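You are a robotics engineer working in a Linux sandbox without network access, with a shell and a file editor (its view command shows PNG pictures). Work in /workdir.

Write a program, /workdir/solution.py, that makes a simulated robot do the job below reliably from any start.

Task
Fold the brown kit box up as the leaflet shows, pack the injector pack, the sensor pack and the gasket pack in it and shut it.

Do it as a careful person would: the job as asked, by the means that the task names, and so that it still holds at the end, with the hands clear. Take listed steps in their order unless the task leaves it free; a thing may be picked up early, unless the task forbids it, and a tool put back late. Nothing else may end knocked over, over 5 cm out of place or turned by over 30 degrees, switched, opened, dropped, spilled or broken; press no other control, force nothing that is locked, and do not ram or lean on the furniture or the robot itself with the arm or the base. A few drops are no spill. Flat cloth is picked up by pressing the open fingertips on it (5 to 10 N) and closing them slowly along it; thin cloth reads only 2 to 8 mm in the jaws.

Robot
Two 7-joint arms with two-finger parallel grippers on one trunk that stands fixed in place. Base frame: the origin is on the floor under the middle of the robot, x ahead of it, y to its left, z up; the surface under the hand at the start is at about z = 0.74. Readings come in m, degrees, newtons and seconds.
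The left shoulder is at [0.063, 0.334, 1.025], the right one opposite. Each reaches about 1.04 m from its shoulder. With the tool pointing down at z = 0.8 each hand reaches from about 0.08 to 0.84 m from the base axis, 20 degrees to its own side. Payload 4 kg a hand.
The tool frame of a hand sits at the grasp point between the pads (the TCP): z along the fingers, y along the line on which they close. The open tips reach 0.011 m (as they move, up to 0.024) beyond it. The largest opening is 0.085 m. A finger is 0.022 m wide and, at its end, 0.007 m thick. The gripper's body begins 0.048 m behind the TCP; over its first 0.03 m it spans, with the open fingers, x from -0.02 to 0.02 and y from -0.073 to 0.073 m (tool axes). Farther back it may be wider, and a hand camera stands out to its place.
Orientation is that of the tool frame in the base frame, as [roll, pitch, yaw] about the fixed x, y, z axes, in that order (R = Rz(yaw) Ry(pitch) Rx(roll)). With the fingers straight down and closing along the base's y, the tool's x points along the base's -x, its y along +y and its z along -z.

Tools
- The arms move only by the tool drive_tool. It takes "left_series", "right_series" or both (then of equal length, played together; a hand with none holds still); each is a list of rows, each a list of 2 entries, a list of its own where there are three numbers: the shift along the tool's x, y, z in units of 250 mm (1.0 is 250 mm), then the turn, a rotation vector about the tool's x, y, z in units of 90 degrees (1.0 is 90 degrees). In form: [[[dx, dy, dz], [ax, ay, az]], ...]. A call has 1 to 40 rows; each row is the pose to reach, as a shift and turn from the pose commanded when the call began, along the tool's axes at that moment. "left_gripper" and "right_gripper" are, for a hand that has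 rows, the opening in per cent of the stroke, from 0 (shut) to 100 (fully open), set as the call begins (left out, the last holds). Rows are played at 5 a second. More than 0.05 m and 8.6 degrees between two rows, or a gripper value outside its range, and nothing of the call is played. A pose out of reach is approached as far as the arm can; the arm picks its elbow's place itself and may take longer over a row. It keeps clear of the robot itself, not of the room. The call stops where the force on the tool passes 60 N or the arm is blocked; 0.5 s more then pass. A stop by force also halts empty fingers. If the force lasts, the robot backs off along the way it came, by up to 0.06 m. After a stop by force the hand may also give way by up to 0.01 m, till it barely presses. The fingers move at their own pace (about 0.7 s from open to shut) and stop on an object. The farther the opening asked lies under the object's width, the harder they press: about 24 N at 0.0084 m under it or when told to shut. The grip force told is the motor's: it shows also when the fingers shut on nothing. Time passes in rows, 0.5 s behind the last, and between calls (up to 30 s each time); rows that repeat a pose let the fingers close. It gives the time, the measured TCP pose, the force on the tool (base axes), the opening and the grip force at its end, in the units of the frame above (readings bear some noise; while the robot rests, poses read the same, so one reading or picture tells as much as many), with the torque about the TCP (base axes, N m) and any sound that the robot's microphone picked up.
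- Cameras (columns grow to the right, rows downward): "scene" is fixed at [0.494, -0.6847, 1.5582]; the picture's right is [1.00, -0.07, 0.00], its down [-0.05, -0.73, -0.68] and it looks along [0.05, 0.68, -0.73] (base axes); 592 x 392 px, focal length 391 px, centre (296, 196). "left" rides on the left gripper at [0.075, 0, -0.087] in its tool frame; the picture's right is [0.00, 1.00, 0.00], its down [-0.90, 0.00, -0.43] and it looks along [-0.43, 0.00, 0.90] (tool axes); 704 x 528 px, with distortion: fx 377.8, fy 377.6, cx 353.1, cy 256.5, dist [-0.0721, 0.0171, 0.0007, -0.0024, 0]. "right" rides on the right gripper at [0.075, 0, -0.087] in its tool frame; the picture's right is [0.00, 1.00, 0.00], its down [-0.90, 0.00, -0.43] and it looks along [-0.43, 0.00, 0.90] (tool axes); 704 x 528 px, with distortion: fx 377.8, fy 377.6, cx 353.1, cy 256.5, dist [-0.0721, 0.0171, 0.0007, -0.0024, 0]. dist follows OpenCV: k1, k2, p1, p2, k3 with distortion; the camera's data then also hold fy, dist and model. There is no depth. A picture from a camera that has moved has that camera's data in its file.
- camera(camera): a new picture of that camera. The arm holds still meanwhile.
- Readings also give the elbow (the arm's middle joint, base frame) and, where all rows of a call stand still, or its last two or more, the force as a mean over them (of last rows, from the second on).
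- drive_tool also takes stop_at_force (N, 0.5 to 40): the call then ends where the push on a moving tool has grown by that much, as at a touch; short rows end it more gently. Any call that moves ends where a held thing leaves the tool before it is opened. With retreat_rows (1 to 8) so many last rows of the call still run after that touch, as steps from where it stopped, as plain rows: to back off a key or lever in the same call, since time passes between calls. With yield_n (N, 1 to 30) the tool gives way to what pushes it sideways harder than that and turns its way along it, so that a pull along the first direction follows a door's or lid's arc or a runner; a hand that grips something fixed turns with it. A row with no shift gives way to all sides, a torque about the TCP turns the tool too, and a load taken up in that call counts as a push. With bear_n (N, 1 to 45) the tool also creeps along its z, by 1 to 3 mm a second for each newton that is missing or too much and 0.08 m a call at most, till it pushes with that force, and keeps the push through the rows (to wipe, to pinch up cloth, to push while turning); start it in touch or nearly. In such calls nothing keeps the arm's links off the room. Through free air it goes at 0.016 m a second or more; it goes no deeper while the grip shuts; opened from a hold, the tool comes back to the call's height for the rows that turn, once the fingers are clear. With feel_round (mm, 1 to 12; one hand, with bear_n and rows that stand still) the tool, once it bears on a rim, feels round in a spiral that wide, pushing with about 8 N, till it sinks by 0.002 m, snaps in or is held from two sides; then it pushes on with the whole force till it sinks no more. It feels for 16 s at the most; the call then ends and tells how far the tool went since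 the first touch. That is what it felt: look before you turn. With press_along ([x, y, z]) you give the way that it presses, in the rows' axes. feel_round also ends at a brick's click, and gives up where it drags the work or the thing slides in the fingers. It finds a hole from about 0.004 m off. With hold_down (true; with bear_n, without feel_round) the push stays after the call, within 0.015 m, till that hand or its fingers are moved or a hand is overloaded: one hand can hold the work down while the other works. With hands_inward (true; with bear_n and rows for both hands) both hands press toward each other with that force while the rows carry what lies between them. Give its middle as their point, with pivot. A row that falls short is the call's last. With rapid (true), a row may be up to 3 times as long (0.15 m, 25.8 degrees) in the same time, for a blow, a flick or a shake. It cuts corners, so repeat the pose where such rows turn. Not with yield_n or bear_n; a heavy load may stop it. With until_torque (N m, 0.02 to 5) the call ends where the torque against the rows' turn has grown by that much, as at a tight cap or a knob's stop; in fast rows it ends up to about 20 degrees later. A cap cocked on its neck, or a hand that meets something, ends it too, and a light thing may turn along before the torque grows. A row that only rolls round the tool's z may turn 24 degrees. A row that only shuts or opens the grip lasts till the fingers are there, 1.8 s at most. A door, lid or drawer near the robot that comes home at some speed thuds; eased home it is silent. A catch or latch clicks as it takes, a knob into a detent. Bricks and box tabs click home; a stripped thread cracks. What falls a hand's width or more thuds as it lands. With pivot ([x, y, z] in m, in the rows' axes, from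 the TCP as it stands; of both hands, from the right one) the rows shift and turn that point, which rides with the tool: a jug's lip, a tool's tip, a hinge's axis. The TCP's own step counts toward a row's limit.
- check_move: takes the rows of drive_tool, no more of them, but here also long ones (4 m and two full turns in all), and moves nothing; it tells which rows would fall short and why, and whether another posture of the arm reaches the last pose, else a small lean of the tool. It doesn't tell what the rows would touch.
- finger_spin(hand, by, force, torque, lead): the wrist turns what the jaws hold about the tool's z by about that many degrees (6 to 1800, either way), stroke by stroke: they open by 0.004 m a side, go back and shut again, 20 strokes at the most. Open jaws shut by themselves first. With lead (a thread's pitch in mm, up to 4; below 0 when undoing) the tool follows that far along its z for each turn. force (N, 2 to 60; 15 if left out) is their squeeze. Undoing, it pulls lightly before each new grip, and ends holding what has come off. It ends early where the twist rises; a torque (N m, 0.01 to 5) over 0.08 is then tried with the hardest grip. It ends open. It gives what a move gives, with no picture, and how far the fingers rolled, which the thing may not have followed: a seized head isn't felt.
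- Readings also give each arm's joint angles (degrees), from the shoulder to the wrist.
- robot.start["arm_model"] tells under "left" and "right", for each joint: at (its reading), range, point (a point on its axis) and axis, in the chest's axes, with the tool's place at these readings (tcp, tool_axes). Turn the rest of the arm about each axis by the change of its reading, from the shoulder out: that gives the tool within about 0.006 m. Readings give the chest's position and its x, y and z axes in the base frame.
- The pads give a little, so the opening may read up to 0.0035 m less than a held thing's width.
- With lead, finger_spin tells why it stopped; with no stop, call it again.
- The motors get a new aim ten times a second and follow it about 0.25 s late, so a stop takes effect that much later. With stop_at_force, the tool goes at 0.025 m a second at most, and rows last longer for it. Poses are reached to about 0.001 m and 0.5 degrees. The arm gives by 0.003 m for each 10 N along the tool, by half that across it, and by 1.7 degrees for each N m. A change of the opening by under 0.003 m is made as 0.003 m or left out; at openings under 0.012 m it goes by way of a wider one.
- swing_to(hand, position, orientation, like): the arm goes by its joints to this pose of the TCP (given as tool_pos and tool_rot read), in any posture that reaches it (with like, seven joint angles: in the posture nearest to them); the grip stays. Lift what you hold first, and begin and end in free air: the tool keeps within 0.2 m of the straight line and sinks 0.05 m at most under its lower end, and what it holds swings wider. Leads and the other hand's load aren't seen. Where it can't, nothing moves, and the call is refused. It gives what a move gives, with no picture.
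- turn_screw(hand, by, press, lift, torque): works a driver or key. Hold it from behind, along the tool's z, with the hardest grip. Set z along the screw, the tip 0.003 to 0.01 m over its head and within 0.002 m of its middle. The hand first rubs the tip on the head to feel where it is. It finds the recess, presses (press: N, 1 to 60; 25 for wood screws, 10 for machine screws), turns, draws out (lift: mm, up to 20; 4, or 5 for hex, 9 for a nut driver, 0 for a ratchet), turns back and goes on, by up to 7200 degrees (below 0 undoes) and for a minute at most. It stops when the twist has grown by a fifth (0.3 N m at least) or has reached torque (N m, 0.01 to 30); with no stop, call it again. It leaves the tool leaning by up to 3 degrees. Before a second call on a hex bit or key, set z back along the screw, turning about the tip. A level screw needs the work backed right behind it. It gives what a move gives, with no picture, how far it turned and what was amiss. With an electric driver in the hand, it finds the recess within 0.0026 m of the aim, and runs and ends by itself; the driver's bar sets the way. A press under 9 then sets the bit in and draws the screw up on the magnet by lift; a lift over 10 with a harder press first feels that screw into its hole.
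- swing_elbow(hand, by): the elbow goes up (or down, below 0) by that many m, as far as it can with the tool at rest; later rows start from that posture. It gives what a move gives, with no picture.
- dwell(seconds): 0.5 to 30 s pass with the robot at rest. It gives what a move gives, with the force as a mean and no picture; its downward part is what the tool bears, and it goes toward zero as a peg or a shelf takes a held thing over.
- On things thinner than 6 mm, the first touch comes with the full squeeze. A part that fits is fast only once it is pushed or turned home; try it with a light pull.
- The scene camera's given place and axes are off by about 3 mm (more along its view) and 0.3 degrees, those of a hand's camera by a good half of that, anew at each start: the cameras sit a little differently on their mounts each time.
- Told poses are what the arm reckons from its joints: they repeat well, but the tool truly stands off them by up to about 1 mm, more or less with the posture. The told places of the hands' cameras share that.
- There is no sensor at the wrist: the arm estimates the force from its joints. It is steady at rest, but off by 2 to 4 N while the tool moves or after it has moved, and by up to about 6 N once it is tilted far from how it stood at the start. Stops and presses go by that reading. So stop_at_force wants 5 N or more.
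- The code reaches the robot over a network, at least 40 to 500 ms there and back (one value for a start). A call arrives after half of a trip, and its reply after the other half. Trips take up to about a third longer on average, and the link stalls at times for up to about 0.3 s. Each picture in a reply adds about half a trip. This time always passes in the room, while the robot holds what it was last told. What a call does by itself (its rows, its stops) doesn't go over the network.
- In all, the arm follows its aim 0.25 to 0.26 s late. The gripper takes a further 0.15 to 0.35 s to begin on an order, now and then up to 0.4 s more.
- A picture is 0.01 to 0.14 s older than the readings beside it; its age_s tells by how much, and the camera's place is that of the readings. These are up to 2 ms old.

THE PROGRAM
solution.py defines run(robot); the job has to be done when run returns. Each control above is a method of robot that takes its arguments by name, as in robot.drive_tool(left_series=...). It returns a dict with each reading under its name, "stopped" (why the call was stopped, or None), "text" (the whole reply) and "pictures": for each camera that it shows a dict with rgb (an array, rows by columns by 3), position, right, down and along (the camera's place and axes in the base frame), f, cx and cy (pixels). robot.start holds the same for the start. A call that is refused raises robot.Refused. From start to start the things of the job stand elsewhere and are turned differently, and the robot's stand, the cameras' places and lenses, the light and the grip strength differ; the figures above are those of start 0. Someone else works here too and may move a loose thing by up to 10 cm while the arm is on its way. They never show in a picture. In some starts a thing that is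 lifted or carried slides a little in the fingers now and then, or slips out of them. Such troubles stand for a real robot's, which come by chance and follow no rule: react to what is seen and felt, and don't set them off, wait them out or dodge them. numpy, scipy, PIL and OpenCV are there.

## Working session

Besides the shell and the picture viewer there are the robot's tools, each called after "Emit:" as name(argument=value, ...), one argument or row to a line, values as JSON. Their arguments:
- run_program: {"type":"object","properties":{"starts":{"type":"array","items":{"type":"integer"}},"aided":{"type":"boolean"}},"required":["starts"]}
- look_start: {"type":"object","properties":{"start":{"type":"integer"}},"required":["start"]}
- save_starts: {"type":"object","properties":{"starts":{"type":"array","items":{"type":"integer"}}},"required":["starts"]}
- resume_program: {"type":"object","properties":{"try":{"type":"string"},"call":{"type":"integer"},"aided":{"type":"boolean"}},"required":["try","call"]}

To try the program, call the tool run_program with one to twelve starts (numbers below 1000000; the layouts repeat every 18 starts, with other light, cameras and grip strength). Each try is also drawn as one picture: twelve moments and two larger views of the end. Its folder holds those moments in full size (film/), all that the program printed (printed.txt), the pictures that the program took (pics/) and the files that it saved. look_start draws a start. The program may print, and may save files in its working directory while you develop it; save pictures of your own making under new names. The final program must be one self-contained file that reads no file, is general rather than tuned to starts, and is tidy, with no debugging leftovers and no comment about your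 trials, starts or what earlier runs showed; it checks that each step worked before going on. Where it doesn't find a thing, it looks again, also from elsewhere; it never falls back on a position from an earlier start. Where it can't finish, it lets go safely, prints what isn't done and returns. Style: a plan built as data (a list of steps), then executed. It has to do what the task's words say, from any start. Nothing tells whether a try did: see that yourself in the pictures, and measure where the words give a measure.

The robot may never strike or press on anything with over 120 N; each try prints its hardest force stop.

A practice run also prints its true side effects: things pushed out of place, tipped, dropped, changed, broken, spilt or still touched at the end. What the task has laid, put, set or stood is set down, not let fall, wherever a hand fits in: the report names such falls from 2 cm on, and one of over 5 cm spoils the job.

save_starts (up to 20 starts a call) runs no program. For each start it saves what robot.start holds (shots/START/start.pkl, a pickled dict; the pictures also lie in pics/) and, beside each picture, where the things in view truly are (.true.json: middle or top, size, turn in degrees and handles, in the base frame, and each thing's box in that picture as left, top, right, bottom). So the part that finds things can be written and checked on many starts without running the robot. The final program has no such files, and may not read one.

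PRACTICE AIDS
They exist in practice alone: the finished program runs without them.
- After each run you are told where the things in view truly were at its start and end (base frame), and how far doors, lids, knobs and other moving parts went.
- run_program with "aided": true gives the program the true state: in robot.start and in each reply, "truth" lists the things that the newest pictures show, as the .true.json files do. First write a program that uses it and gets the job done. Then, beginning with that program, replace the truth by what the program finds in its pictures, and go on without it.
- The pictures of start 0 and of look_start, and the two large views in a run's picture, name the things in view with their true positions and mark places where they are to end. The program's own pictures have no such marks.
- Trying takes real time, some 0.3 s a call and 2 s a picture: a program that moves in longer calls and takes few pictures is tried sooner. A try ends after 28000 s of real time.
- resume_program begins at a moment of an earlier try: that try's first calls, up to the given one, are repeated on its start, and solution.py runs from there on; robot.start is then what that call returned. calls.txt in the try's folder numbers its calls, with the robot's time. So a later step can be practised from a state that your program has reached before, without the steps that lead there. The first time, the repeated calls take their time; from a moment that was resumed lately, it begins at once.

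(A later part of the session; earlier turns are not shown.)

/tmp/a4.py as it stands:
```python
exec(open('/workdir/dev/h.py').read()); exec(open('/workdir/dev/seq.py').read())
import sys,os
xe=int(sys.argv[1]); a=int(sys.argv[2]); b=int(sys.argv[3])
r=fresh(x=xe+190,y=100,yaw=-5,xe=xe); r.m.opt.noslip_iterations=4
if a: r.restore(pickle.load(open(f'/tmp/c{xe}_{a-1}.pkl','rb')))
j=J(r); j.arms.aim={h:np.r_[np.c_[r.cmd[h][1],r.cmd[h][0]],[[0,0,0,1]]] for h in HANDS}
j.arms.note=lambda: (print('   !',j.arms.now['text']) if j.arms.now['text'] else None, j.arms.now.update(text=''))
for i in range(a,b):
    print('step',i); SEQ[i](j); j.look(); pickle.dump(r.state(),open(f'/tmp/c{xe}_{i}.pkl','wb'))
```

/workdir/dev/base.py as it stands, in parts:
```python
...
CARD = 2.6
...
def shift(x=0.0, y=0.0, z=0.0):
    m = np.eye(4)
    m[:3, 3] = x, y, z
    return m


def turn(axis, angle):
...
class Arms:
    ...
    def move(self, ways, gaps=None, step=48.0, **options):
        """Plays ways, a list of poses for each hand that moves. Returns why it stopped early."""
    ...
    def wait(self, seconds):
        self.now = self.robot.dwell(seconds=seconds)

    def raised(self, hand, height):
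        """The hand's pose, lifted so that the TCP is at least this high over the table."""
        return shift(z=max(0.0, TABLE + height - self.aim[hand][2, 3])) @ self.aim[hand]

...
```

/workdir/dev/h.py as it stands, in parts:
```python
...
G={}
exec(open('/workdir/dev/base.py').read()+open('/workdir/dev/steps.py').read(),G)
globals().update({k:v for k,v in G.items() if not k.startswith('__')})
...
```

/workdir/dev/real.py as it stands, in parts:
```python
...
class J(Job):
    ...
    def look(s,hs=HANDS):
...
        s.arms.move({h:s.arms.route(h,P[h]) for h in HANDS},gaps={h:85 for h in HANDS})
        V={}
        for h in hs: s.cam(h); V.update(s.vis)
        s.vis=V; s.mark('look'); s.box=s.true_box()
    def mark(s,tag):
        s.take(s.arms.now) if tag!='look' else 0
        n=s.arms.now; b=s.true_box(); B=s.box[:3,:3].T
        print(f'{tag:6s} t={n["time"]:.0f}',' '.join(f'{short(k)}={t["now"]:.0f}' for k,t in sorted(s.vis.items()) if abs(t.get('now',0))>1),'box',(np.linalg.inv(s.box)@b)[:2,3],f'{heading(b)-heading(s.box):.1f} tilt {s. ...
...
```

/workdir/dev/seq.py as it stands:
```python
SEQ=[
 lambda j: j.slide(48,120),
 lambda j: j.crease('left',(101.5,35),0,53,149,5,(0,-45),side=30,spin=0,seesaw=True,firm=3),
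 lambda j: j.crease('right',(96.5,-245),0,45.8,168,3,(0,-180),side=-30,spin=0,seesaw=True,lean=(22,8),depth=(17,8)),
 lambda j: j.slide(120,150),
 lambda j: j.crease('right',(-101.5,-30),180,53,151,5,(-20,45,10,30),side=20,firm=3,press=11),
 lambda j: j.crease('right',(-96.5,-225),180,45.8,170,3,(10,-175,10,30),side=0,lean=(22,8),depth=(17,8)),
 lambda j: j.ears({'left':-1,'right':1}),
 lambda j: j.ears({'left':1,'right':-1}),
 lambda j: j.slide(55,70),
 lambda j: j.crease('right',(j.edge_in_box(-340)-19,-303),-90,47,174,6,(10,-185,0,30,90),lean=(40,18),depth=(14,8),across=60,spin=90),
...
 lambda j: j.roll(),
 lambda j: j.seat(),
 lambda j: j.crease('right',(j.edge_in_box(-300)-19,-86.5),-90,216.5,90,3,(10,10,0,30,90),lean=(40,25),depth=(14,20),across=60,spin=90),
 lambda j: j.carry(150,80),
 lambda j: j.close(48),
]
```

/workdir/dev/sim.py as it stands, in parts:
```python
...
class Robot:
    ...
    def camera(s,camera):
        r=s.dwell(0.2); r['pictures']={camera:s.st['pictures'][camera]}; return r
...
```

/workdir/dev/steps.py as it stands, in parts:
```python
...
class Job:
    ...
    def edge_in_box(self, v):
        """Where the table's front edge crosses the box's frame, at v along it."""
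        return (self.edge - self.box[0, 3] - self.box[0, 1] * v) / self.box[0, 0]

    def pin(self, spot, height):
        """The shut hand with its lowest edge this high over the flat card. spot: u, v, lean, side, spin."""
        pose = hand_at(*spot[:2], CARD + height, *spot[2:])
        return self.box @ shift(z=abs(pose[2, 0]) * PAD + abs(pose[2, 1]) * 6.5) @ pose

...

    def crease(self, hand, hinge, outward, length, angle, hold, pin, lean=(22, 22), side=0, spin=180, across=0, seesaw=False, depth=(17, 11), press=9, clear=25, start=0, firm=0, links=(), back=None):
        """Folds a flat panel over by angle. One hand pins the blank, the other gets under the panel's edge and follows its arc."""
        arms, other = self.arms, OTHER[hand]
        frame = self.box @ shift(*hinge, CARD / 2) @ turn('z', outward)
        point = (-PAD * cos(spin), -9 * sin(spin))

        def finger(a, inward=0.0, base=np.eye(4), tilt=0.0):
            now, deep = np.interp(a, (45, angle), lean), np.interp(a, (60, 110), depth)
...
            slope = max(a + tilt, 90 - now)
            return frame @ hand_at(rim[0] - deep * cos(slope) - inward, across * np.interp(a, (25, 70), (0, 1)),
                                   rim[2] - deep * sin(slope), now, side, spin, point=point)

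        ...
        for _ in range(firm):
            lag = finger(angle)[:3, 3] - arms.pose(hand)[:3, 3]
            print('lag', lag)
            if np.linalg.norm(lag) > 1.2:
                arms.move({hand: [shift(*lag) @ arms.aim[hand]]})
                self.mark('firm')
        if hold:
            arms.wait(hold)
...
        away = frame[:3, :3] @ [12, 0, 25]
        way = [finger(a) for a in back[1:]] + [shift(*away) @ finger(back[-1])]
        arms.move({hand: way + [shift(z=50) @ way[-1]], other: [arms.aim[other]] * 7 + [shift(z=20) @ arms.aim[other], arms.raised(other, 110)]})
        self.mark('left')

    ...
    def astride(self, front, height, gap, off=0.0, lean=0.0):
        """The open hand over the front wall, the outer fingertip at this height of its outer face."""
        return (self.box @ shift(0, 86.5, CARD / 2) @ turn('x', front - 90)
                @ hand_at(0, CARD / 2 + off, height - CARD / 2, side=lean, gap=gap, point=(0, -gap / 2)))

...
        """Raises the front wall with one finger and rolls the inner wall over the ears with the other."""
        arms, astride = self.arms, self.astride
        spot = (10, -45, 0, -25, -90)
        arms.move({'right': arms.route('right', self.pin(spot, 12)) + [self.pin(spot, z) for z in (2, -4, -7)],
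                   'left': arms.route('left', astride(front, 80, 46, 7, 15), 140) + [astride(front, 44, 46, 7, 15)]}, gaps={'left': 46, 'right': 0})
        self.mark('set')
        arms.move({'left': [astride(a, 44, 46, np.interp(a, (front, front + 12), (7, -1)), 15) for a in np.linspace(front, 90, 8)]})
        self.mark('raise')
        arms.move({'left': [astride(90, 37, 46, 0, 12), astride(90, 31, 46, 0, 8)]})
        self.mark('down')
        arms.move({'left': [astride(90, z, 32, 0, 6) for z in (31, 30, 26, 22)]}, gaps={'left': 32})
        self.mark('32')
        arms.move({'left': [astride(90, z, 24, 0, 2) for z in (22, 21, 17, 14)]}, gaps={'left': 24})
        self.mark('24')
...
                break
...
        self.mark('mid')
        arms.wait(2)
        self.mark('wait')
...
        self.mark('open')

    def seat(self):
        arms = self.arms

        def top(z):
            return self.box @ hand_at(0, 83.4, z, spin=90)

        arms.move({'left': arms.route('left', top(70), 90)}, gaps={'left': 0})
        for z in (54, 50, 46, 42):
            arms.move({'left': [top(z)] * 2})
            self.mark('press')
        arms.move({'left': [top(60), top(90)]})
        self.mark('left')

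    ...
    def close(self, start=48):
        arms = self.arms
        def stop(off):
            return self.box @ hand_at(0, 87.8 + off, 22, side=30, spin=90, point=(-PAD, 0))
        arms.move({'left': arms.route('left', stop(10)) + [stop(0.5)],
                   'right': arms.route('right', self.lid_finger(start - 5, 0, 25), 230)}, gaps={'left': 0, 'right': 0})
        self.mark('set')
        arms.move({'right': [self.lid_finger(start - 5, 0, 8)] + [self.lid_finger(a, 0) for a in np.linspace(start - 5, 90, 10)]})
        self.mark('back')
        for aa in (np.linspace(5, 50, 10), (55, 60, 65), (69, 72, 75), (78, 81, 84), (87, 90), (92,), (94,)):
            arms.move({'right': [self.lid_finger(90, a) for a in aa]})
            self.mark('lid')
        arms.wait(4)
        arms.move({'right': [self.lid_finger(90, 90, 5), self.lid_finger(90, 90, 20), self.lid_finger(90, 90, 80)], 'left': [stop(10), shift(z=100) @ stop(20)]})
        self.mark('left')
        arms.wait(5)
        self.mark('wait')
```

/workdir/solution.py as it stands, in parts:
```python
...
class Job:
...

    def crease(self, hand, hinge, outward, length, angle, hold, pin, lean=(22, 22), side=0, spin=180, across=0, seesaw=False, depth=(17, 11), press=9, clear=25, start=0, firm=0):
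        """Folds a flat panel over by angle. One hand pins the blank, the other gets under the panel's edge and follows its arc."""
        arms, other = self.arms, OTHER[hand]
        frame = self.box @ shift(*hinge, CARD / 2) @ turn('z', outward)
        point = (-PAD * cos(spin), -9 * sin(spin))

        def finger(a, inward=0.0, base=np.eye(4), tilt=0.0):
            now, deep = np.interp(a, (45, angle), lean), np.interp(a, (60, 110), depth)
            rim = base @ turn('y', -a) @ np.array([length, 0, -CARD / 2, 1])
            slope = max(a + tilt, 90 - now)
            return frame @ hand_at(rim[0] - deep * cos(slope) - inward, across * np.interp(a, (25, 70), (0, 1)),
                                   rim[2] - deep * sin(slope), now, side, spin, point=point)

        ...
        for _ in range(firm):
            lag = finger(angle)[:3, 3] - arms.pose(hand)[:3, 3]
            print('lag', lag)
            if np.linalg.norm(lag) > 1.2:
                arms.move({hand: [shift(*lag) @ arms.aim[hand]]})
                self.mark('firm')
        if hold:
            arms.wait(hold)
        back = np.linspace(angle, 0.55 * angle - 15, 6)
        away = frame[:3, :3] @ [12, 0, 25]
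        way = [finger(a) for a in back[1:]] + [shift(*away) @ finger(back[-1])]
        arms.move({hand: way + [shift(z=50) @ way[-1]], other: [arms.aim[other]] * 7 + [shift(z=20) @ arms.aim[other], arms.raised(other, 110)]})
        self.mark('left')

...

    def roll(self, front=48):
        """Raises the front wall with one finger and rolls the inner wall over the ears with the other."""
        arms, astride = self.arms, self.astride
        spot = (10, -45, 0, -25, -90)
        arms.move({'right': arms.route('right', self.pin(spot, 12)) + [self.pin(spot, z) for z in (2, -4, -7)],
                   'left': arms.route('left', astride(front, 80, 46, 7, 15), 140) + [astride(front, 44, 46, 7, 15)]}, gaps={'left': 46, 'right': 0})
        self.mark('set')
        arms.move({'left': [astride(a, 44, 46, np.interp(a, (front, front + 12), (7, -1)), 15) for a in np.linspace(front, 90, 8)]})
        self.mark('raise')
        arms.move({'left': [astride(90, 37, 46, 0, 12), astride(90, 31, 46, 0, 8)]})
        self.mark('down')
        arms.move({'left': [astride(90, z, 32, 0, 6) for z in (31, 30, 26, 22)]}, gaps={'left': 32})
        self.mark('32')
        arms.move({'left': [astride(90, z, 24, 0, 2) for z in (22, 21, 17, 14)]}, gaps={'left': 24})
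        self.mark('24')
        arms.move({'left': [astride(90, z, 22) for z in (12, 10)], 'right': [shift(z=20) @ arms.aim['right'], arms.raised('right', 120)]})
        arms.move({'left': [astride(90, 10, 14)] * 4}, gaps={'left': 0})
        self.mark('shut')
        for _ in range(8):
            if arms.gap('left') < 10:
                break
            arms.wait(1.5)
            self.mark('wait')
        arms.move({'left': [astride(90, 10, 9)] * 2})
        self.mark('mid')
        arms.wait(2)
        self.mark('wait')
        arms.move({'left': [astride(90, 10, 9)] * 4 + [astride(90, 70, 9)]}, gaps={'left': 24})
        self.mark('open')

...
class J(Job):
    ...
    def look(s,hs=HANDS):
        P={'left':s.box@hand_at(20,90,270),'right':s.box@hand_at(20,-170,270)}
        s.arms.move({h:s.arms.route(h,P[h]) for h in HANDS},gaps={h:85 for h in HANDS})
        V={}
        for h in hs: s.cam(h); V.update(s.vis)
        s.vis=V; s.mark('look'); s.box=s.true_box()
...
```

Emit:
resume_program(
  try="019_start10",
  call=80,
  aided=true,
)

```text
start 10: the program ran to its end; ended at 306 s after 40 calls; force stops 0; side effects: none; picture: runs/027_start10/film.png
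truly, at the start (base frame, m): brown kit box middle [0.569, 0.06, 0.741], turned -177.0 degrees; injector pack middle [0.703, 0.377, 0.753], turned 29.0 degrees; brown kit box inside top [0.569, 0.058, 0.743], turned -177.0 degrees; sensor pack middle [0.554, 0.41, 0.753], turned -2.0 degrees; gasket pack middle [0.678, -0.412, 0.75], turned -141.0 degrees; brown kit box inner wall middle [0.56, 0.232, 0.741], turned to -0.0 degrees (shut 90.0, open 0.0); brown kit box wall top middle [0.562, 0.203, 0.741], turned to -0.0 degrees (shut 90.0, open 0.0); brown kit box front wall middle [0.563, 0.173, 0.741], turned to -0.0 degrees (shut 90.0, open 0.0); brown kit box right front ear middle [0.435, 0.166, 0.741], turned to -0.0 degrees (shut 90.0, open 0.0); brown kit box right lid wing middle [0.462, -0.17, 0.741], turned to 0.0 degrees (shut 90.0, open 0.0); brown kit box right back ear middle [0.446, -0.059, 0.741], turned to 0.0 degrees (shut 90.0, open 0.0); brown kit box left front ear middle [0.691, 0.179, 0.741], turned to -0.0 degrees (shut 90.0, open 0.0); brown kit box lid middle [0.58, -0.161, 0.741], turned to 0.0 degrees (shut 90.0, open 0.0); brown kit box back wall middle [0.574, -0.053, 0.741], turned to -0.0 degrees (shut 90.0, open 0.0); brown kit box lid flap middle [0.585, -0.264, 0.741], turned to 0.0 degrees (shut 90.0, open 0.0); brown kit box right side middle [0.441, 0.054, 0.741], turned to 0.0 degrees (shut 90.0, open 0.0)
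truly, at the end (base frame, m): brown kit box middle [0.428, 0.083, 0.742], turned -174.0 degrees; injector pack middle [0.703, 0.377, 0.753], turned 29.0 degrees; brown kit box inside top [0.428, 0.082, 0.743], turned -174.0 degrees; sensor pack middle [0.554, 0.41, 0.753], turned -2.0 degrees; gasket pack middle [0.678, -0.412, 0.75], turned -141.0 degrees; brown kit box inner wall middle [0.418, 0.177, 0.794], turned to 89.9 degrees (shut 90.0, open 0.0); brown kit box wall top middle [0.415, 0.203, 0.787], turned to 28.2 degrees (shut 90.0, open 0.0); brown kit box left front ear middle [0.491, 0.175, 0.768], turned to 87.8 degrees (shut 90.0, open 0.0); brown kit box front wall middle [0.417, 0.186, 0.763], turned to 52.1 degrees (shut 90.0, open 0.0); brown kit box right front ear middle [0.347, 0.16, 0.768], turned to 87.4 degrees (shut 90.0, open 0.0); brown kit box left back ear middle [0.509, 0.007, 0.768], turned to 86.8 degrees (shut 90.0, open 0.0); brown kit box left lid wing middle [0.546, -0.13, 0.762], turned to 96.0 degrees (shut 90.0, open 0.0); brown kit box left side middle [0.529, 0.094, 0.768], turned to 89.9 degrees (shut 90.0, open 0.0); brown kit box right back ear middle [0.365, -0.009, 0.768], turned to 86.6 degrees (shut 90.0, open 0.0); brown kit box lid middle [0.452, -0.137, 0.741], turned to 0.0 degrees (shut 90.0, open 0.0); brown kit box back wall middle [0.44, -0.029, 0.742], turned to -0.0 degrees (shut 90.0, open 0.0)
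truly, parts that move: brown kit box inner wall turns from 90 (shut) to 0 (open) degrees: -0 at the start, -0 to 154.9 on the way, 89.9 at the end; brown kit box wall top turns from 90 (shut) to 0 (open) degrees: -0 at the start, -0 to 58.4 on the way, 28.2 at the end; brown kit box front wall turns from 90 (shut) to 0 (open) degrees: -0 at the start, -0 to 90.7 on the way, 52.1 at the end; brown kit box right front ear turns from 90 (shut) to 0 (open) degrees: -0 at the start, -54.3 to 151.9 on the way, 87.4 at the end; brown kit box right lid wing turns from 90 (shut) to 0 (open) degrees: 0 at the start, 0 to 163.7 on the way, 93.3 at the end; brown kit box right back ear turns from 90 (shut) to 0 (open) degrees: 0 at the start, -54.2 to 151.8 on the way, 86.6 at the end; brown kit box left front ear turns from 90 (shut) to 0 (open) degrees: -0 at the start, -45.8 to 153 on the way, 87.8 at the end; brown kit box lid turns from 90 (shut) to 0 (open) degrees: 0 at the start, -0.1 to 0.7 on the way, 0 at the end
2 1 0] r[-2 -5 19]
folded t=254 FW=88 IW=89 LBE=87 LFE=89 LS=88 RBE=87 RFE=89 RS=88 WT=1 box [ 2.  -0.2] 0.4 tilt 0 l[ 0  4 -4] r[ 0 -5 18]
left   t=260 FW=48 IW=89 LBE=87 LFE=88 LS=88 RBE=87 RFE=87 RS=88 WT=1 box [ 1.  -0.1] 0.5 tilt 0
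look   t=265 FW=48 IW=89 LBE=87 LFE=88 LLW=96 LS=88 RBE=87 RFE=87 WT=1 box [ 1.  -0.1] 0.0 tilt 0
step 13 call
set    t=270 FW=47 IW=97 LBE=87 LFE=88 LS=88 RBE=87 RFE=87 RS=88 WT=2 box [-0.1 -1. ] 0.6 tilt 0 l[2 1 0] r[-5 -3 15]
raise  t=272 FW=89 IW=97 LBE=87 LFE=90 LS=88 RBE=87 RFE=90 RS=88 WT=2 box [-0.1 -1. ] 0.7 tilt 0 l[-1  4 -2] r[-5 -2 15]
down   t=273 FW=88 IW=115 LBE=87 LFE=89 LS=88 RBE=87 RFE=89 RS=88 WT=4 box [-0.1 -1. ] 0.7 tilt 0 l[0 2 0] r[-5 -2 15]
32     t=275 FW=83 IW=126 LBE=87 LFE=89 LS=90 RBE=87 RFE=89 RS=90 box [-0.1 -1. ] 0.4 tilt 0 l[ 0 -1  8] r[-4 -2 15]
24     t=277 FW=90 IW=140 LBE=87 LFE=90 LS=90 RBE=87 RFE=90 RS=90 WT=11 box [1.2 1.9] 0.1 tilt 0 l[ 1 -1  0] r[-3  1 14]
shut   t=279 FW=91 IW=132 LBE=87 LFE=90 LS=90 RBE=87 RFE=90 RS=90 WT=34 box [-0.6  3.1] -0.2 tilt 0 l[0 2 5] r[ 1 -1  0]
wait   t=281 FW=91 IW=125 LBE=87 LFE=90 LS=91 RBE=87 RFE=90 RS=91 WT=53 box [-1.1 -0.9] -0.2 tilt 0 l[0 2 0] r[ 1 -1 -1]
wait   t=284 FW=90 IW=122 LBE=87 LFE=90 LS=91 RBE=87 RFE=90 RS=91 WT=58 box [-1.4 -2.9] -0.2 tilt 0 l[-1  2 -1] r[ 1 -1 -1]
mid    t=284 FW=90 IW=121 LBE=87 LFE=90 LS=91 RBE=87 RFE=90 RS=91 WT=58 box [-0.1 -1. ] -0.5 tilt 0 l[-1  1 -2] r[ 1 -1 -1]
wait   t=287 FW=90 IW=121 LBE=87 LFE=90 LS=91 RBE=87 RFE=90 RS=91 WT=58 box [-0.1 -1. ] -0.2 tilt 0 l[-1  0  0] r[ 1 -1 -1]
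open   t=289 FW=89 IW=118 LBE=87 LFE=90 LS=91 RBE=87 RFE=90 RS=91 WT=40 box [-0.8 10.2] -0.5 tilt 9 l[ 0  1 -3] r[ 1 -1 -1]
look   t=293 FW=52 IW=90 LBE=87 LFE=88 LLW=96 LS=90 LF=102 RBE=87 RFE=87 WT=29 box [ 3.6 12.7] -1.0 tilt 0
step 14 call
press  t=298 FW=52 IW=92 LBE=87 LFE=88 LLW=96 LS=90 RBE=87 RFE=88 RS=90 WT=30 box [0. 0.] 0.2 tilt 0 l[1 4 6] r[-1 -1  0]
press  t=299 FW=52 IW=92 LBE=87 LFE=89 LLW=96 LS=90 RBE=87 RFE=89 RS=90 WT=30 box [0. 0.] 0.2 tilt 0 l[-1  5 13] r[-1 -1  0]
press  t=300 FW=52 IW=92 LBE=87 LFE=93 LLW=96 LS=90 RBE=87 RFE=93 RS=90 WT=30 box [0. 0.] 0.2 tilt 0 l[-3  4 22] r[-1 -1  0]
press  t=301 FW=53 IW=93 LBE=87 LFE=98 LLW=96 LS=90 RBE=87 RFE=97 RS=90 WT=28 box [0. 0.] 0.2 tilt 0 l[-5  6 30] r[-1 -1  0]
left   t=302 FW=52 IW=90 LBE=87 LFE=88 LLW=96 LS=90 RBE=87 RFE=87 RS=90 WT=28 box [0.1 1. ] -0.1 tilt 0
look   t=306 FW=52 IW=90 LBE=87 LFE=88 LLW=96 LS=90 RBE=87 RFE=87 WT=28 box [0.1 1. ] 0.0 tilt 0
```

```bash
cd /workdir; cat runs/027_start10/printed.txt | sed 's/LBE=[0-9]* //;s/RBE=[0-9]* //;s/LLW=[0-9]* //;s/RLW=[0-9]* //' | head -32
```

```text
step 10 call
set    t=216 LFE=88 LS=89 RFE=87 RS=89 box [0. 0.] -0.4 tilt 0 l[ 1  0 -1] r[-2 -3 17]
folded t=218 IW=53 LFE=87 LS=89 RFE=87 RS=89 WT=8 box [18.   0.7] 5.8 tilt 0 l[ 0  5 -2] r[ 0 -5 18]
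left   t=221 IW=23 LFE=87 LS=89 RFE=87 RS=89 box [17.   0.7] 5.8 tilt 0
look   t=224 IW=23 LFE=87 LS=89 RFE=87 box [17.   0.7] 6.0 tilt 0
step 11 call
set    t=230 IW=23 LFE=87 LS=89 RFE=87 RS=89 box [0. 0.] -0.2 tilt 0 l[ 1  0 -2] r[-2 -3 11]
folded t=234 IW=155 LFE=87 LS=89 RFE=87 RS=89 WT=14 box [0. 0.] -0.2 tilt 0 l[-1  6  7] r[-2 -3 11]
left   t=240 IW=89 LFE=87 LS=89 RFE=87 RS=89 WT=2 box [0. 0.] -0.2 tilt 0
look   t=245 IW=89 LFE=87 LS=89 RFE=87 WT=2 box [0. 0.] 0.0 tilt 0
step 12 call
set    t=251 IW=89 LFE=87 LS=89 RFE=87 RS=89 WT=2 box [1.1 0.9] -0.2 tilt 0 l[2 1 0] r[-2 -5 19]
folded t=254 FW=88 IW=89 LFE=89 LS=88 RFE=89 RS=88 WT=1 box [ 2.  -0.2] 0.4 tilt 0 l[ 0  4 -4] r[ 0 -5 18]
left   t=260 FW=48 IW=89 LFE=88 LS=88 RFE=87 RS=88 WT=1 box [ 1.  -0.1] 0.5 tilt 0
look   t=265 FW=48 IW=89 LFE=88 LS=88 RFE=87 WT=1 box [ 1.  -0.1] 0.0 tilt 0
step 13 call
set    t=270 FW=47 IW=97 LFE=88 LS=88 RFE=87 RS=88 WT=2 box [-0.1 -1. ] 0.6 tilt 0 l[2 1 0] r[-5 -3 15]
raise  t=272 FW=89 IW=97 LFE=90 LS=88 RFE=90 RS=88 WT=2 box [-0.1 -1. ] 0.7 tilt 0 l[-1  4 -2] r[-5 -2 15]
down   t=273 FW=88 IW=115 LFE=89 LS=88 RFE=89 RS=88 WT=4 box [-0.1 -1. ] 0.7 tilt 0 l[0 2 0] r[-5 -2 15]
32     t=275 FW=83 IW=126 LFE=89 LS=90 RFE=89 RS=90 box [-0.1 -1. ] 0.4 tilt 0 l[ 0 -1  8] r[-4 -2 15]
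24     t=277 FW=90 IW=140 LFE=90 LS=90 RFE=90 RS=90 WT=11 box [1.2 1.9] 0.1 tilt 0 l[ 1 -1  0] r[-3  1 14]
shut   t=279 FW=91 IW=132 LFE=90 LS=90 RFE=90 RS=90 WT=34 box [-0.6  3.1] -0.2 tilt 0 l[0 2 5] r[ 1 -1  0]
wait   t=281 FW=91 IW=125 LFE=90 LS=91 RFE=90 RS=91 WT=53 box [-1.1 -0.9] -0.2 tilt 0 l[0 2 0] r[ 1 -1 -1]
wait   t=284 FW=90 IW=122 LFE=90 LS=91 RFE=90 RS=91 WT=58 box [-1.4 -2.9] -0.2 tilt 0 l[-1  2 -1] r[ 1 -1 -1]
mid    t=284 FW=90 IW=121 LFE=90 LS=91 RFE=90 RS=91 WT=58 box [-0.1 -1. ] -0.5 tilt 0 l[-1  1 -2] r[ 1 -1 -1]
wait   t=287 FW=90 IW=121 LFE=90 LS=91 RFE=90 RS=91 WT=58 box [-0.1 -1. ] -0.2 tilt 0 l[-1  0  0] r[ 1 -1 -1]
open   t=289 FW=89 IW=118 LFE=90 LS=91 RFE=90 RS=91 WT=40 box [-0.8 10.2] -0.5 tilt 9 l[ 0  1 -3] r[ 1 -1 -1]
look   t=293 FW=52 IW=90 LFE=88 LS=90 LF=102 RFE=87 WT=29 box [ 3.6 12.7] -1.0 tilt 0
step 14 call
press  t=298 FW=52 IW=92 LFE=88 LS=90 RFE=88 RS=90 WT=30 box [0. 0.] 0.2 tilt 0 l[1 4 6] r[-1 -1  0]
press  t=299 FW=52 IW=92 LFE=89 LS=90 RFE=89 RS=90 WT=30 box [0. 0.] 0.2 tilt 0 l[-1  5 13] r[-1 -1  0]
press  t=300 FW=52 IW=92 LFE=93 LS=90 RFE=93 RS=90 WT=30 box [0. 0.] 0.2 tilt 0 l[-3  4 22] r[-1 -1  0]
```

```bash
cd /workdir; python3 - <<'EOF'
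s=open('dev/steps.py').read()
s=s.replace("press=9, clear=25, start=0, firm=0):","press=9, clear=25, start=0, firm=0, links=(), back=None):")
s=s.replace("""            rim = base @ turn('y', -a) @ np.array([length, 0, -CARD / 2, 1])
""","""            panel, left = base, a
            for width, limit in links:
                panel, left = panel @ turn('y', -min(left, limit)) @ shift(width), max(0.0, left - limit)
            rim = panel @ turn('y', -left) @ np.array([length, 0, -CARD / 2, 1])
""")
s=s.replace("back = np.linspace(angle, 0.55 * angle - 15, 6)","back = np.linspace(angle, back or 0.55 * angle - 15, 6)")
a=s.index("        arms.move({'left': [astride(90, z, 22) for z in (12, 10)]"); b=s.index("    def seat(self")
s=s[:a]+'''        pin = [self.pin(spot, -7)]
        arms.move({'left': [astride(90, low + 2, 22, 0, -2), astride(90, low, 22, 0, -4)], 'right': pin})
        arms.move({'left': [astride(90, low, 22, 0, -4)] * 3, 'right': pin}, gaps={'left': 0})
        self.mark('shut'); print(arms.gap('left'), arms.now['left_finger_force'])
        for _ in range(6):
            if arms.gap('left') < 10.5:
                break
            for lean in (6, -4):
                gap = arms.gap('left')
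                arms.move({'left': [astride(90, low + 2, gap, 2, lean)] * 3, 'right': pin})
                self.mark('rock'); print(arms.gap('left'), arms.now['left_finger_force'], arms.now['left_moment'])
        arms.move({'left': [astride(90, low + 2, 9)] * 2, 'right': pin})
        self.mark('mid')
        arms.wait(2)
        self.mark('wait')
        arms.move({'left': [astride(90, low + 2, 9)] * 4 + [astride(90, 70, 9)], 'right': pin * 6 + [shift(z=20) @ pin[0], arms.raised('right', 120)]}, gaps={'left': 24})
        self.mark('open')

'''+s[b:]
s=s.replace("def roll(self, front=48):","def roll(self, front=48, low=10):")
open('dev/steps.py','w').write(s)
s=open('dev/seq.py').read()
a=s.index(" lambda j: j.crease('left',(j.edge_in_box(200)"); b=s.index(" lambda j: j.roll()")
s=s[:a]+''' lambda j: j.crease('left',(j.edge_in_box(200)-22,86.5),90,51.7,225,3,(10,-20,0,-30,-90),lean=(40,0),depth=(14,14),across=-50,spin=-90,links=((53.1,90),(6.2,97)),back=150),
'''+s[b:]
open('dev/seq.py','w').write(s)
EOF
cat > /tmp/run.py <<'EOF'
def run(robot):
    robot.start['truth']=robot.camera(camera='right')['truth']
    j=J(robot,352)
    for i in range(10,16):
        print('step',i,'call'); SEQ[i](j)
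        if i<15: j.look(['right'])
EOF
sed -i "s/P={'left':s.box@hand_at(20,90,270),'right':s.box@hand_at(20,-170,270)}/P={'left':s.box@hand_at(20,120,270),'right':s.box@hand_at(20,-130,290)}/" dev/real.py
cat dev/seq.py | tail -8; python3 /tmp/a4.py 300 10 11 | cut -c1-200;python3 /tmp/a4.py 450 10 11 | cut -c1-200; cat dev/base.py dev/steps.py dev/real.py dev/seq.py /tmp/run.py > solution.py
```

```text
 lambda j: j.crease('right',(j.edge_in_box(-340)-19,-303),-90,47,174,6,(10,-185,0,30,90),lean=(40,18),depth=(14,8),across=60,spin=90),
 lambda j: j.crease('left',(j.edge_in_box(200)-22,86.5),90,51.7,225,3,(10,-20,0,-30,-90),lean=(40,0),depth=(14,14),across=-50,spin=-90,links=((53.1,90),(6.2,97)),back=150),
 lambda j: j.roll(),
 lambda j: j.seat(),
 lambda j: j.crease('right',(j.edge_in_box(-300)-19,-86.5),-90,216.5,90,3,(10,10,0,30,90),lean=(40,25),depth=(14,20),across=60,spin=90),
 lambda j: j.carry(150,80),
 lambda j: j.close(48),
]
step 10
set      t=142 LS=75 RS=81 LFE=82 RFE=77 LBE=77 RBE=82 LF=91 LLW=85 RLW=85 box [ 0.  -0.   1.3] 0.0 F [0. 0. 0.] [ 0.  -0.1 16.9] max 17 d 133 
folded   t=149 LS=92 RS=87 LFE=107 RFE=92 LBE=77 RBE=82 FW=90 WT=56 IW=59 LF=91 LLW=85 RLW=85 box [-0.  -0.2  1.3] 0.0 F [ -0.6 -11.9  40.7] [-0.  -0.2 17.2] max 49 d 35 
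left     t=154 LS=82 RS=86 LFE=86 RFE=87 LBE=77 RBE=82 FW=50 WT=45 IW=39 LF=91 LLW=85 RLW=85 box [ 0.  -0.2  1.3] 0.0 F [0. 0. 0.] [0. 0. 0.] max 17 d 35 
step 10
set      t=143 LS=76 RS=82 LFE=81 RFE=77 LBE=77 RBE=81 LF=92 LLW=85 RLW=85 box [ 0.  -0.   1.3] 0.0 F [0. 0. 0.] [ 0.  -0.1 16.9] max 17 d 133 
folded   t=149 LS=92 RS=87 LFE=106 RFE=92 LBE=77 RBE=81 FW=90 WT=55 IW=65 LF=92 LLW=85 RLW=85 box [-0.  -0.3  1.3] 0.0 F [ -0.5 -11.9  37.2] [-0.  -0.2 17. ] max 46 d 35 
left     t=155 LS=82 RS=86 LFE=86 RFE=87 LBE=77 RBE=81 FW=50 WT=45 IW=40 LF=92 LLW=85 RLW=85 box [ 0.  -0.4  1.3] 0.0 F [0. 0. 0.] [0. 0. 0.] max 17 d 35 
```

Emit:
resume_program(
  try="019_start10",
  call=80,
  aided=true,
)

```text
start 10: the program ran to its end; ended at 339 s after 56 calls; force stops 0; side effects: none; picture: runs/028_start10/film.png
truly, at the start (base frame, m): brown kit box middle [0.569, 0.06, 0.741], turned -177.0 degrees; injector pack middle [0.703, 0.377, 0.753], turned 29.0 degrees; brown kit box inside top [0.569, 0.058, 0.743], turned -177.0 degrees; sensor pack middle [0.554, 0.41, 0.753], turned -2.0 degrees; gasket pack middle [0.678, -0.412, 0.75], turned -141.0 degrees; brown kit box inner wall middle [0.56, 0.232, 0.741], turned to -0.0 degrees (shut 90.0, open 0.0); brown kit box wall top middle [0.562, 0.203, 0.741], turned to -0.0 degrees (shut 90.0, open 0.0); brown kit box front wall middle [0.563, 0.173, 0.741], turned to -0.0 degrees (shut 90.0, open 0.0); brown kit box right front ear middle [0.435, 0.166, 0.741], turned to -0.0 degrees (shut 90.0, open 0.0); brown kit box right lid wing middle [0.462, -0.17, 0.741], turned to 0.0 degrees (shut 90.0, open 0.0); brown kit box right back ear middle [0.446, -0.059, 0.741], turned to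 0.0 degrees (shut 90.0, open 0.0); brown kit box left front ear middle [0.691, 0.179, 0.741], turned to -0.0 degrees (shut 90.0, open 0.0); brown kit box lid middle [0.58, -0.161, 0.741], turned to 0.0 degrees (shut 90.0, open 0.0); brown kit box back wall middle [0.574, -0.053, 0.741], turned to -0.0 degrees (shut 90.0, open 0.0); brown kit box lid flap middle [0.585, -0.264, 0.741], turned to 0.0 degrees (shut 90.0, open 0.0); brown kit box right side middle [0.441, 0.054, 0.741], turned to 0.0 degrees (shut 90.0, open 0.0)
truly, at the end (base frame, m): brown kit box middle [0.501, 0.08, 0.741], turned 180.0 degrees; injector pack middle [0.703, 0.377, 0.753], turned 29.0 degrees; brown kit box inside top [0.501, 0.078, 0.743], turned 180.0 degrees; sensor pack middle [0.554, 0.41, 0.753], turned -2.0 degrees; gasket pack middle [0.678, -0.412, 0.75], turned -141.0 degrees; brown kit box wall top middle [0.501, 0.164, 0.795], turned to 90.2 degrees (shut 90.0, open 0.0); brown kit box front wall middle [0.501, 0.167, 0.768], turned to 89.5 degrees (shut 90.0, open 0.0); brown kit box inner wall middle [0.501, 0.16, 0.768], turned to 89.0 degrees (shut 90.0, open 0.0); brown kit box left front ear middle [0.573, 0.163, 0.768], turned to 89.6 degrees (shut 90.0, open 0.0); brown kit box right front ear middle [0.429, 0.164, 0.768], turned to 89.6 degrees (shut 90.0, open 0.0); brown kit box left side middle [0.603, 0.08, 0.768], turned to 89.9 degrees (shut 90.0, open 0.0); brown kit box right side middle [0.399, 0.081, 0.768], turned to 89.9 degrees (shut 90.0, open 0.0); brown kit box left back ear middle [0.573, -0.005, 0.768], turned to 87.1 degrees (shut 90.0, open 0.0); brown kit box right back ear middle [0.428, -0.004, 0.768], turned to 86.9 degrees (shut 90.0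, open 0.0); brown kit box back wall middle [0.501, -0.029, 0.755], turned to 30.3 degrees (shut 90.0, open 0.0); brown kit box lid middle [0.5, -0.123, 0.809], turned to -0.8 degrees (shut 90.0, open 0.0)
truly, parts that move: brown kit box inner wall turns from 90 (shut) to 0 (open) degrees: -0 at the start, -0 to 107.3 on the way, 89 at the end; brown kit box wall top turns from 90 (shut) to 0 (open) degrees: -0 at the start, -0 to 98.4 on the way, 90.2 at the end; brown kit box front wall turns from 90 (shut) to 0 (open) degrees: -0 at the start, -0 to 90.6 on the way, 89.5 at the end; brown kit box right front ear turns from 90 (shut) to 0 (open) degrees: -0 at the start, -0 to 92.2 on the way, 89.6 at the end; brown kit box right lid wing turns from 90 (shut) to 0 (open) degrees: 0 at the start, 0 to 93.4 on the way, 93.4 at the end; brown kit box right back ear turns from 90 (shut) to 0 (open) degrees: 0 at the start, 0 to 87.1 on the way, 86.9 at the end; brown kit box left front ear turns from 90 (shut) to 0 (open) degrees: -0 at the start, -0 to 92.2 on the way, 89.6 at the end; brown kit box lid turns from 90 (shut) to 0 (open) degrees: 0 at the start, -1.3 to 10.9 on the way, -0.8 at the end
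=90 RS=90 WT=91 box [0. 0.] 0.0 tilt 0 l[-5  4 32] r[-1 -1  2]
left   t=274 FW=90 IW=88 LBE=87 LFE=90 LLW=96 LS=90 RBE=87 RFE=90 RS=90 WT=91 box [-1.  1.] 0.0 tilt 0
look   t=278 FW=90 IW=88 LBE=87 LFE=90 LLW=96 LS=90 RBE=87 RFE=90 RS=90 WT=91 box [-1.  1.] 0.0 tilt 0
step 13 call
set    t=284 FW=90 IW=88 LBE=87 LFE=90 LS=90 LF=102 RBE=87 RFE=90 RLW=93 RS=90 WT=91 box [ 1. -1.] 0.0 tilt 0 l[-4  4 21] r[1 2 0]
folded t=290 BW=82 FW=90 IW=88 LFE=90 LS=90 L=11 LF=102 RFE=90 RLW=93 RS=90 WT=91 box [ 1. -1.] 0.0 tilt 0 l[-4  4 21] r[ 0 -2  0]
left   t=296 FW=90 IW=88 LBE=87 LFE=90 LS=90 LF=102 RBE=87 RFE=90 RLW=93 RS=90 WT=91 box [ 1. -1.] 0.0 tilt 0
look   t=301 BW=34 FW=90 IW=88 LBE=87 LFE=90 LLW=96 LF=102 RFE=90 RLW=93 WT=91 box [ 1. -1.] 0.2 tilt 0
step 14 call
held   t=305 BW=34 FW=90 IW=89 LBE=87 LFE=90 LS=90 LF=102 RBE=87 RFE=90 RS=90 WT=91 box [0. 0.] -0.2 tilt 0 l[-1  1 -1] r[ 0 -1  0]
left   t=309 BW=32 FW=90 IW=89 LBE=87 LFE=90 LS=90 LF=102 RBE=87 RFE=90 RS=90 WT=90 box [-1.  1.] -0.5 tilt 0
look   t=311 BW=32 FW=90 IW=89 LBE=87 LFE=90 LLW=96 L=-1 LF=102 RFE=90 RLW=93 WT=90 box [-1.  1.] 0.0 tilt 0
step 15 call
set    t=316 FW=90 IW=89 LFE=90 LLW=96 LS=90 L=-1 LF=126 RFE=90 RLW=93 RS=90 WT=90 box [0. 2.] 0.0 tilt 1 l[ 0  4 -1] r[ 2 -2  0]
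back   t=319 FW=90 IW=89 LFE=90 LLW=96 LS=90 LF=102 RFE=90 RLW=93 RS=90 WT=90 box [ 0. -1.] -0.3 tilt 0 l[ 1  2 -1] r[ 0  0 -1]
lid    t=322 BW=30 FW=90 IW=89 LBE=87 LFE=90 LS=90 RBE=87 RFE=90 RS=90 WT=90 box [ 0. -1.] -0.3 tilt 0 l[ 1  2 -2] r[2 0 1]
lid    t=323 BW=30 FW=90 IW=89 LBE=87 LFE=90 LS=90 RBE=87 RFE=90 RS=90 WT=90 box [ 0. -1.] -0.3 tilt 0 l[ 1  2 -2] r[0 0 1]
lid    t=324 BW=30 FW=90 IW=89 LBE=87 LFE=90 LS=90 RBE=87 RFE=90 RS=90 WT=90 box [ 0. -1.] -0.3 tilt 0 l[ 1  2 -2] r[2 0 0]
lid    t=325 BW=30 FW=90 IW=89 LBE=87 LFE=90 LS=90 RBE=87 RFE=90 RS=90 WT=90 box [ 0. -1.] -0.3 tilt 0 l[ 1  2 -2] r[ 1  0 -1]
lid    t=326 BW=30 FW=90 IW=89 LBE=87 LFE=90 LS=90 RBE=87 RFE=90 RS=90 WT=90 box [ 0. -1.] -0.3 tilt 0 l[ 1  2 -2] r[ 1 -1  1]
lid    t=327 BW=30 FW=90 IW=89 LBE=87 LFE=90 LS=90 RBE=87 RFE=90 RS=90 WT=90 box [ 0. -1.] -0.3 tilt 0 l[ 1  2 -2] r[1 0 1]
lid    t=328 BW=30 FW=90 IW=89 LBE=87 LFE=90 LS=90 RBE=87 RFE=90 RS=90 WT=90 box [ 0. -1.] -0.3 tilt 0 l[ 1  2 -2] r[ 0 -1  0]
left   t=334 BW=30 FW=90 IW=89 LBE=87 LFE=90 LS=90 RBE=87 RFE=90 RS=90 WT=90 box [ 0. -1.] -0.3 tilt 0
wait   t=339 BW=30 FW=90 IW=89 LBE=87 LFE=90 LS=90 RBE=87 RFE=90 RS=90 WT=90 box [ 0. -1.] -0.3 tilt 0 l[ 0  2 -1] r[ 1 -1  0]
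```

```bash
cd /workdir; cat runs/028_start10/printed.txt | sed 's/LBE=[0-9]* //;s/RBE=[0-9]* //' | head -48
```

```text
step 10 call
set    t=216 LFE=88 LS=89 RFE=87 RS=89 box [0. 0.] -0.4 tilt 0 l[1 0 0] r[-3 -4 19]
folded t=222 FW=90 IW=44 LFE=90 LS=90 RFE=90 RS=90 WT=98 box [0. 0.] -0.4 tilt 0 l[-1 -4 10] r[-2 -3 19]
left   t=228 FW=51 IW=23 LFE=88 LS=90 RFE=87 RS=90 WT=56 box [0. 0.] -0.4 tilt 0
look   t=233 FW=51 IW=23 LFE=88 LLW=96 LS=90 RFE=87 RS=90 box [0. 0.] -0.4 tilt 0
step 11 call
set    t=238 FW=51 IW=25 LFE=88 LLW=96 LS=90 RFE=87 RS=90 box [-0. -1.] 0.0 tilt 0 l[2 3 0] r[-3 -4 15]
raise  t=240 FW=89 IW=26 LFE=90 LLW=96 LS=90 RFE=90 RS=89 box [-0. -1.] 0.0 tilt 0 l[-2  3  2] r[-3 -4 14]
down   t=241 FW=89 IW=31 LFE=90 LLW=96 LS=90 RFE=90 RS=89 box [-0. -1.] 0.0 tilt 0 l[0 1 1] r[-3 -4 14]
  ! stopped in row 4 (left hand): the held thing left the tool; the commanded pose is now the measured one
32     t=244 FW=88 IW=42 LFE=90 LLW=96 LS=90 RFE=90 RS=90 box [-0.  0.] 0.3 tilt 0 l[1 3 4] r[ 0 -2  1]
24     t=246 FW=89 IW=60 LFE=90 LLW=96 LS=90 RFE=90 RS=90 box [-0.  0.] 0.0 tilt 0 l[0 2 5] r[ 1 -2  2]
shut   t=249 FW=91 IW=89 LFE=92 LLW=96 LS=90 RFE=92 RS=90 box [-0.  0.] 0.0 tilt 0 l[-1  8  9] r[-2 -4 17]
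20.400000000000002 23.2
rock   t=250 FW=89 IW=99 LFE=90 LLW=96 LS=90 RFE=90 RS=90 box [-0.  0.] 0.0 tilt 0 l[1 4 0] r[-2 -4 16]
15.2 23.4 [-0.1, -0.32, 0.02]
rock   t=252 FW=90 IW=107 LFE=91 LLW=96 LS=90 RFE=91 RS=90 box [-0.  0.] 0.0 tilt 0 l[2 4 3] r[-2 -4 17]
13.2 17.9 [-0.62, 0.29, -0.04]
rock   t=253 FW=90 IW=105 LFE=90 LLW=96 LS=90 RFE=90 RS=90 box [-0.  0.] 0.3 tilt 0 l[ 1 -2 -1] r[-2 -4 17]
12.0 26.1 [0.95, -0.42, 0.25]
  ! heard: click, click
rock   t=255 FW=90 IW=100 LFE=90 LLW=96 LS=90 RFE=90 RS=90 box [0. 1.] 0.3 tilt 0 l[ 2  4 -1] r[-2 -3 17]
10.4 27.3 [-0.61, -0.48, 0.32]
mid    t=256 FW=90 IW=100 LFE=90 LLW=96 LS=90 RFE=90 RS=90 box [0. 1.] 0.3 tilt 0 l[2 4 0] r[-2 -2 17]
wait   t=258 FW=90 IW=100 LFE=90 LLW=96 LS=90 RFE=90 RS=90 box [0. 1.] 0.3 tilt 0 l[ 1  4 -1] r[-2 -2 17]
open   t=261 FW=90 IW=99 LFE=90 LLW=96 LS=90 RFE=90 RS=90 box [-0.  0.] 0.3 tilt 0 l[ 0  1 -1] r[2 0 0]
look   t=265 FW=90 IW=99 LFE=90 LLW=96 LS=90 RFE=90 RS=90 WT=80 box [-0.  0.] 0.3 tilt 0
step 12 call
press  t=270 FW=90 IW=96 LFE=90 LS=90 RFE=90 RS=90 WT=83 box [0. 0.] 0.0 tilt 0 l[-1  2  7] r[-1 -1  2]
press  t=271 FW=90 IW=94 LFE=90 LS=90 RFE=90 RS=90 WT=85 box [0. 0.] 0.0 tilt 0 l[-1  2 14] r[-1 -1  2]
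press  t=272 FW=90 IW=91 LFE=90 LS=90 RFE=90 RS=90 WT=88 box [0. 0.] 0.0 tilt 0 l[-3  3 22] r[-1 -1  2]
press  t=273 FW=90 IW=88 LFE=90 LS=90 RFE=90 RS=90 WT=91 box [0. 0.] 0.0 tilt 0 l[-5  4 32] r[-1 -1  2]
left   t=274 FW=90 IW=88 LFE=90 LLW=96 LS=90 RFE=90 RS=90 WT=91 box [-1.  1.] 0.0 tilt 0
look   t=278 FW=90 IW=88 LFE=90 LLW=96 LS=90 RFE=90 RS=90 WT=91 box [-1.  1.] 0.0 tilt 0
step 13 call
set    t=284 FW=90 IW=88 LFE=90 LS=90 LF=102 RFE=90 RLW=93 RS=90 WT=91 box [ 1. -1.] 0.0 tilt 0 l[-4  4 21] r[1 2 0]
folded t=290 BW=82 FW=90 IW=88 LFE=90 LS=90 L=11 LF=102 RFE=90 RLW=93 RS=90 WT=91 box [ 1. -1.] 0.0 tilt 0 l[-4  4 21] r[ 0 -2  0]
left   t=296 FW=90 IW=88 LFE=90 LS=90 LF=102 RFE=90 RLW=93 RS=90 WT=91 box [ 1. -1.] 0.0 tilt 0
look   t=301 BW=34 FW=90 IW=88 LFE=90 LLW=96 LF=102 RFE=90 RLW=93 WT=91 box [ 1. -1.] 0.2 tilt 0
step 14 call
held   t=305 BW=34 FW=90 IW=89 LFE=90 LS=90 LF=102 RFE=90 RS=90 WT=91 box [0. 0.] -0.2 tilt 0 l[-1  1 -1] r[ 0 -1  0]
left   t=309 BW=32 FW=90 IW=89 LFE=90 LS=90 LF=102 RFE=90 RS=90 WT=90 box [-1.  1.] -0.5 tilt 0
look   t=311 BW=32 FW=90 IW=89 LFE=90 LLW=96 L=-1 LF=102 RFE=90 RLW=93 WT=90 box [-1.  1.] 0.0 tilt 0
step 15 call
set    t=316 FW=90 IW=89 LFE=90 LLW=96 LS=90 L=-1 LF=126 RFE=90 RLW=93 RS=90 WT=90 box [0. 2.] 0.0 tilt 1 l[ 0  4 -1] r[ 2 -2  0]
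back   t=319 FW=90 IW=89 LFE=90 LLW=96 LS=90 LF=102 RFE=90 RLW=93 RS=90 WT=90 box [ 0. -1.] -0.3 tilt 0 l[ 1  2 -1] r[ 0  0 -1]
lid    t=322 BW=30 FW=90 IW=89 LFE=90 LS=90 RFE=90 RS=90 WT=90 box [ 0. -1.] -0.3 tilt 0 l[ 1  2 -2] r[2 0 1]
lid    t=323 BW=30 FW=90 IW=89 LFE=90 LS=90 RFE=90 RS=90 WT=90 box [ 0. -1.] -0.3 tilt 0 l[ 1  2 -2] r[0 0 1]
```

```bash
cd /workdir; awk '$2>225 && $2<318' runs/028_start10/calls.txt | tr '\n' ';'; cat > /tmp/run.py <<'EOF'
def run(robot):
    robot.start['truth']=robot.camera(camera='right')['truth']
    j=J(robot,352)
    j.close(20); j.look()
EOF
sed -i "s/for a in np.linspace(start - 5, 90, 10)\]/for a in np.linspace(start - 5, 90, 14)]/" dev/steps.py
cat dev/base.py dev/steps.py dev/real.py dev/seq.py /tmp/run.py > solution.py
```

```text
84 225.7 s dwell;85 228.5 s drive_tool;86 232.9 s drive_tool;87 233.0 s camera;88 238.0 s drive_tool;89 240.2 s drive_tool;90 241.4 s drive_tool;91 243.2 s drive_tool;92 244.0 s drive_tool;93 246.1 s drive_tool;94 247.2 s drive_tool;95 248.7 s drive_tool;96 250.1 s drive_tool;97 251.5 s drive_tool;98 252.9 s drive_tool;99 254.8 s drive_tool;100 255.8 s drive_tool;101 258.4 s dwell;102 261.3 s drive_tool;103 264.7 s drive_tool;104 264.8 s camera;105 269.2 s drive_tool;106 270.2 s drive_tool;107 271.2 s drive_tool;108 272.2 s drive_tool;109 273.1 s drive_tool;110 274.1 s drive_tool;111 278.3 s drive_tool;112 278.4 s camera;113 284.0 s drive_tool;114 289.6 s drive_tool;115 293.2 s dwell;116 295.8 s drive_tool;117 300.7 s drive_tool;118 300.8 s camera;119 303.4 s drive_tool;120 304.8 s drive_tool;121 306.4 s drive_tool;122 308.6 s drive_tool;123 311.0 s drive_tool;124 311.1 s camera;125 316.1 s drive_tool;
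```

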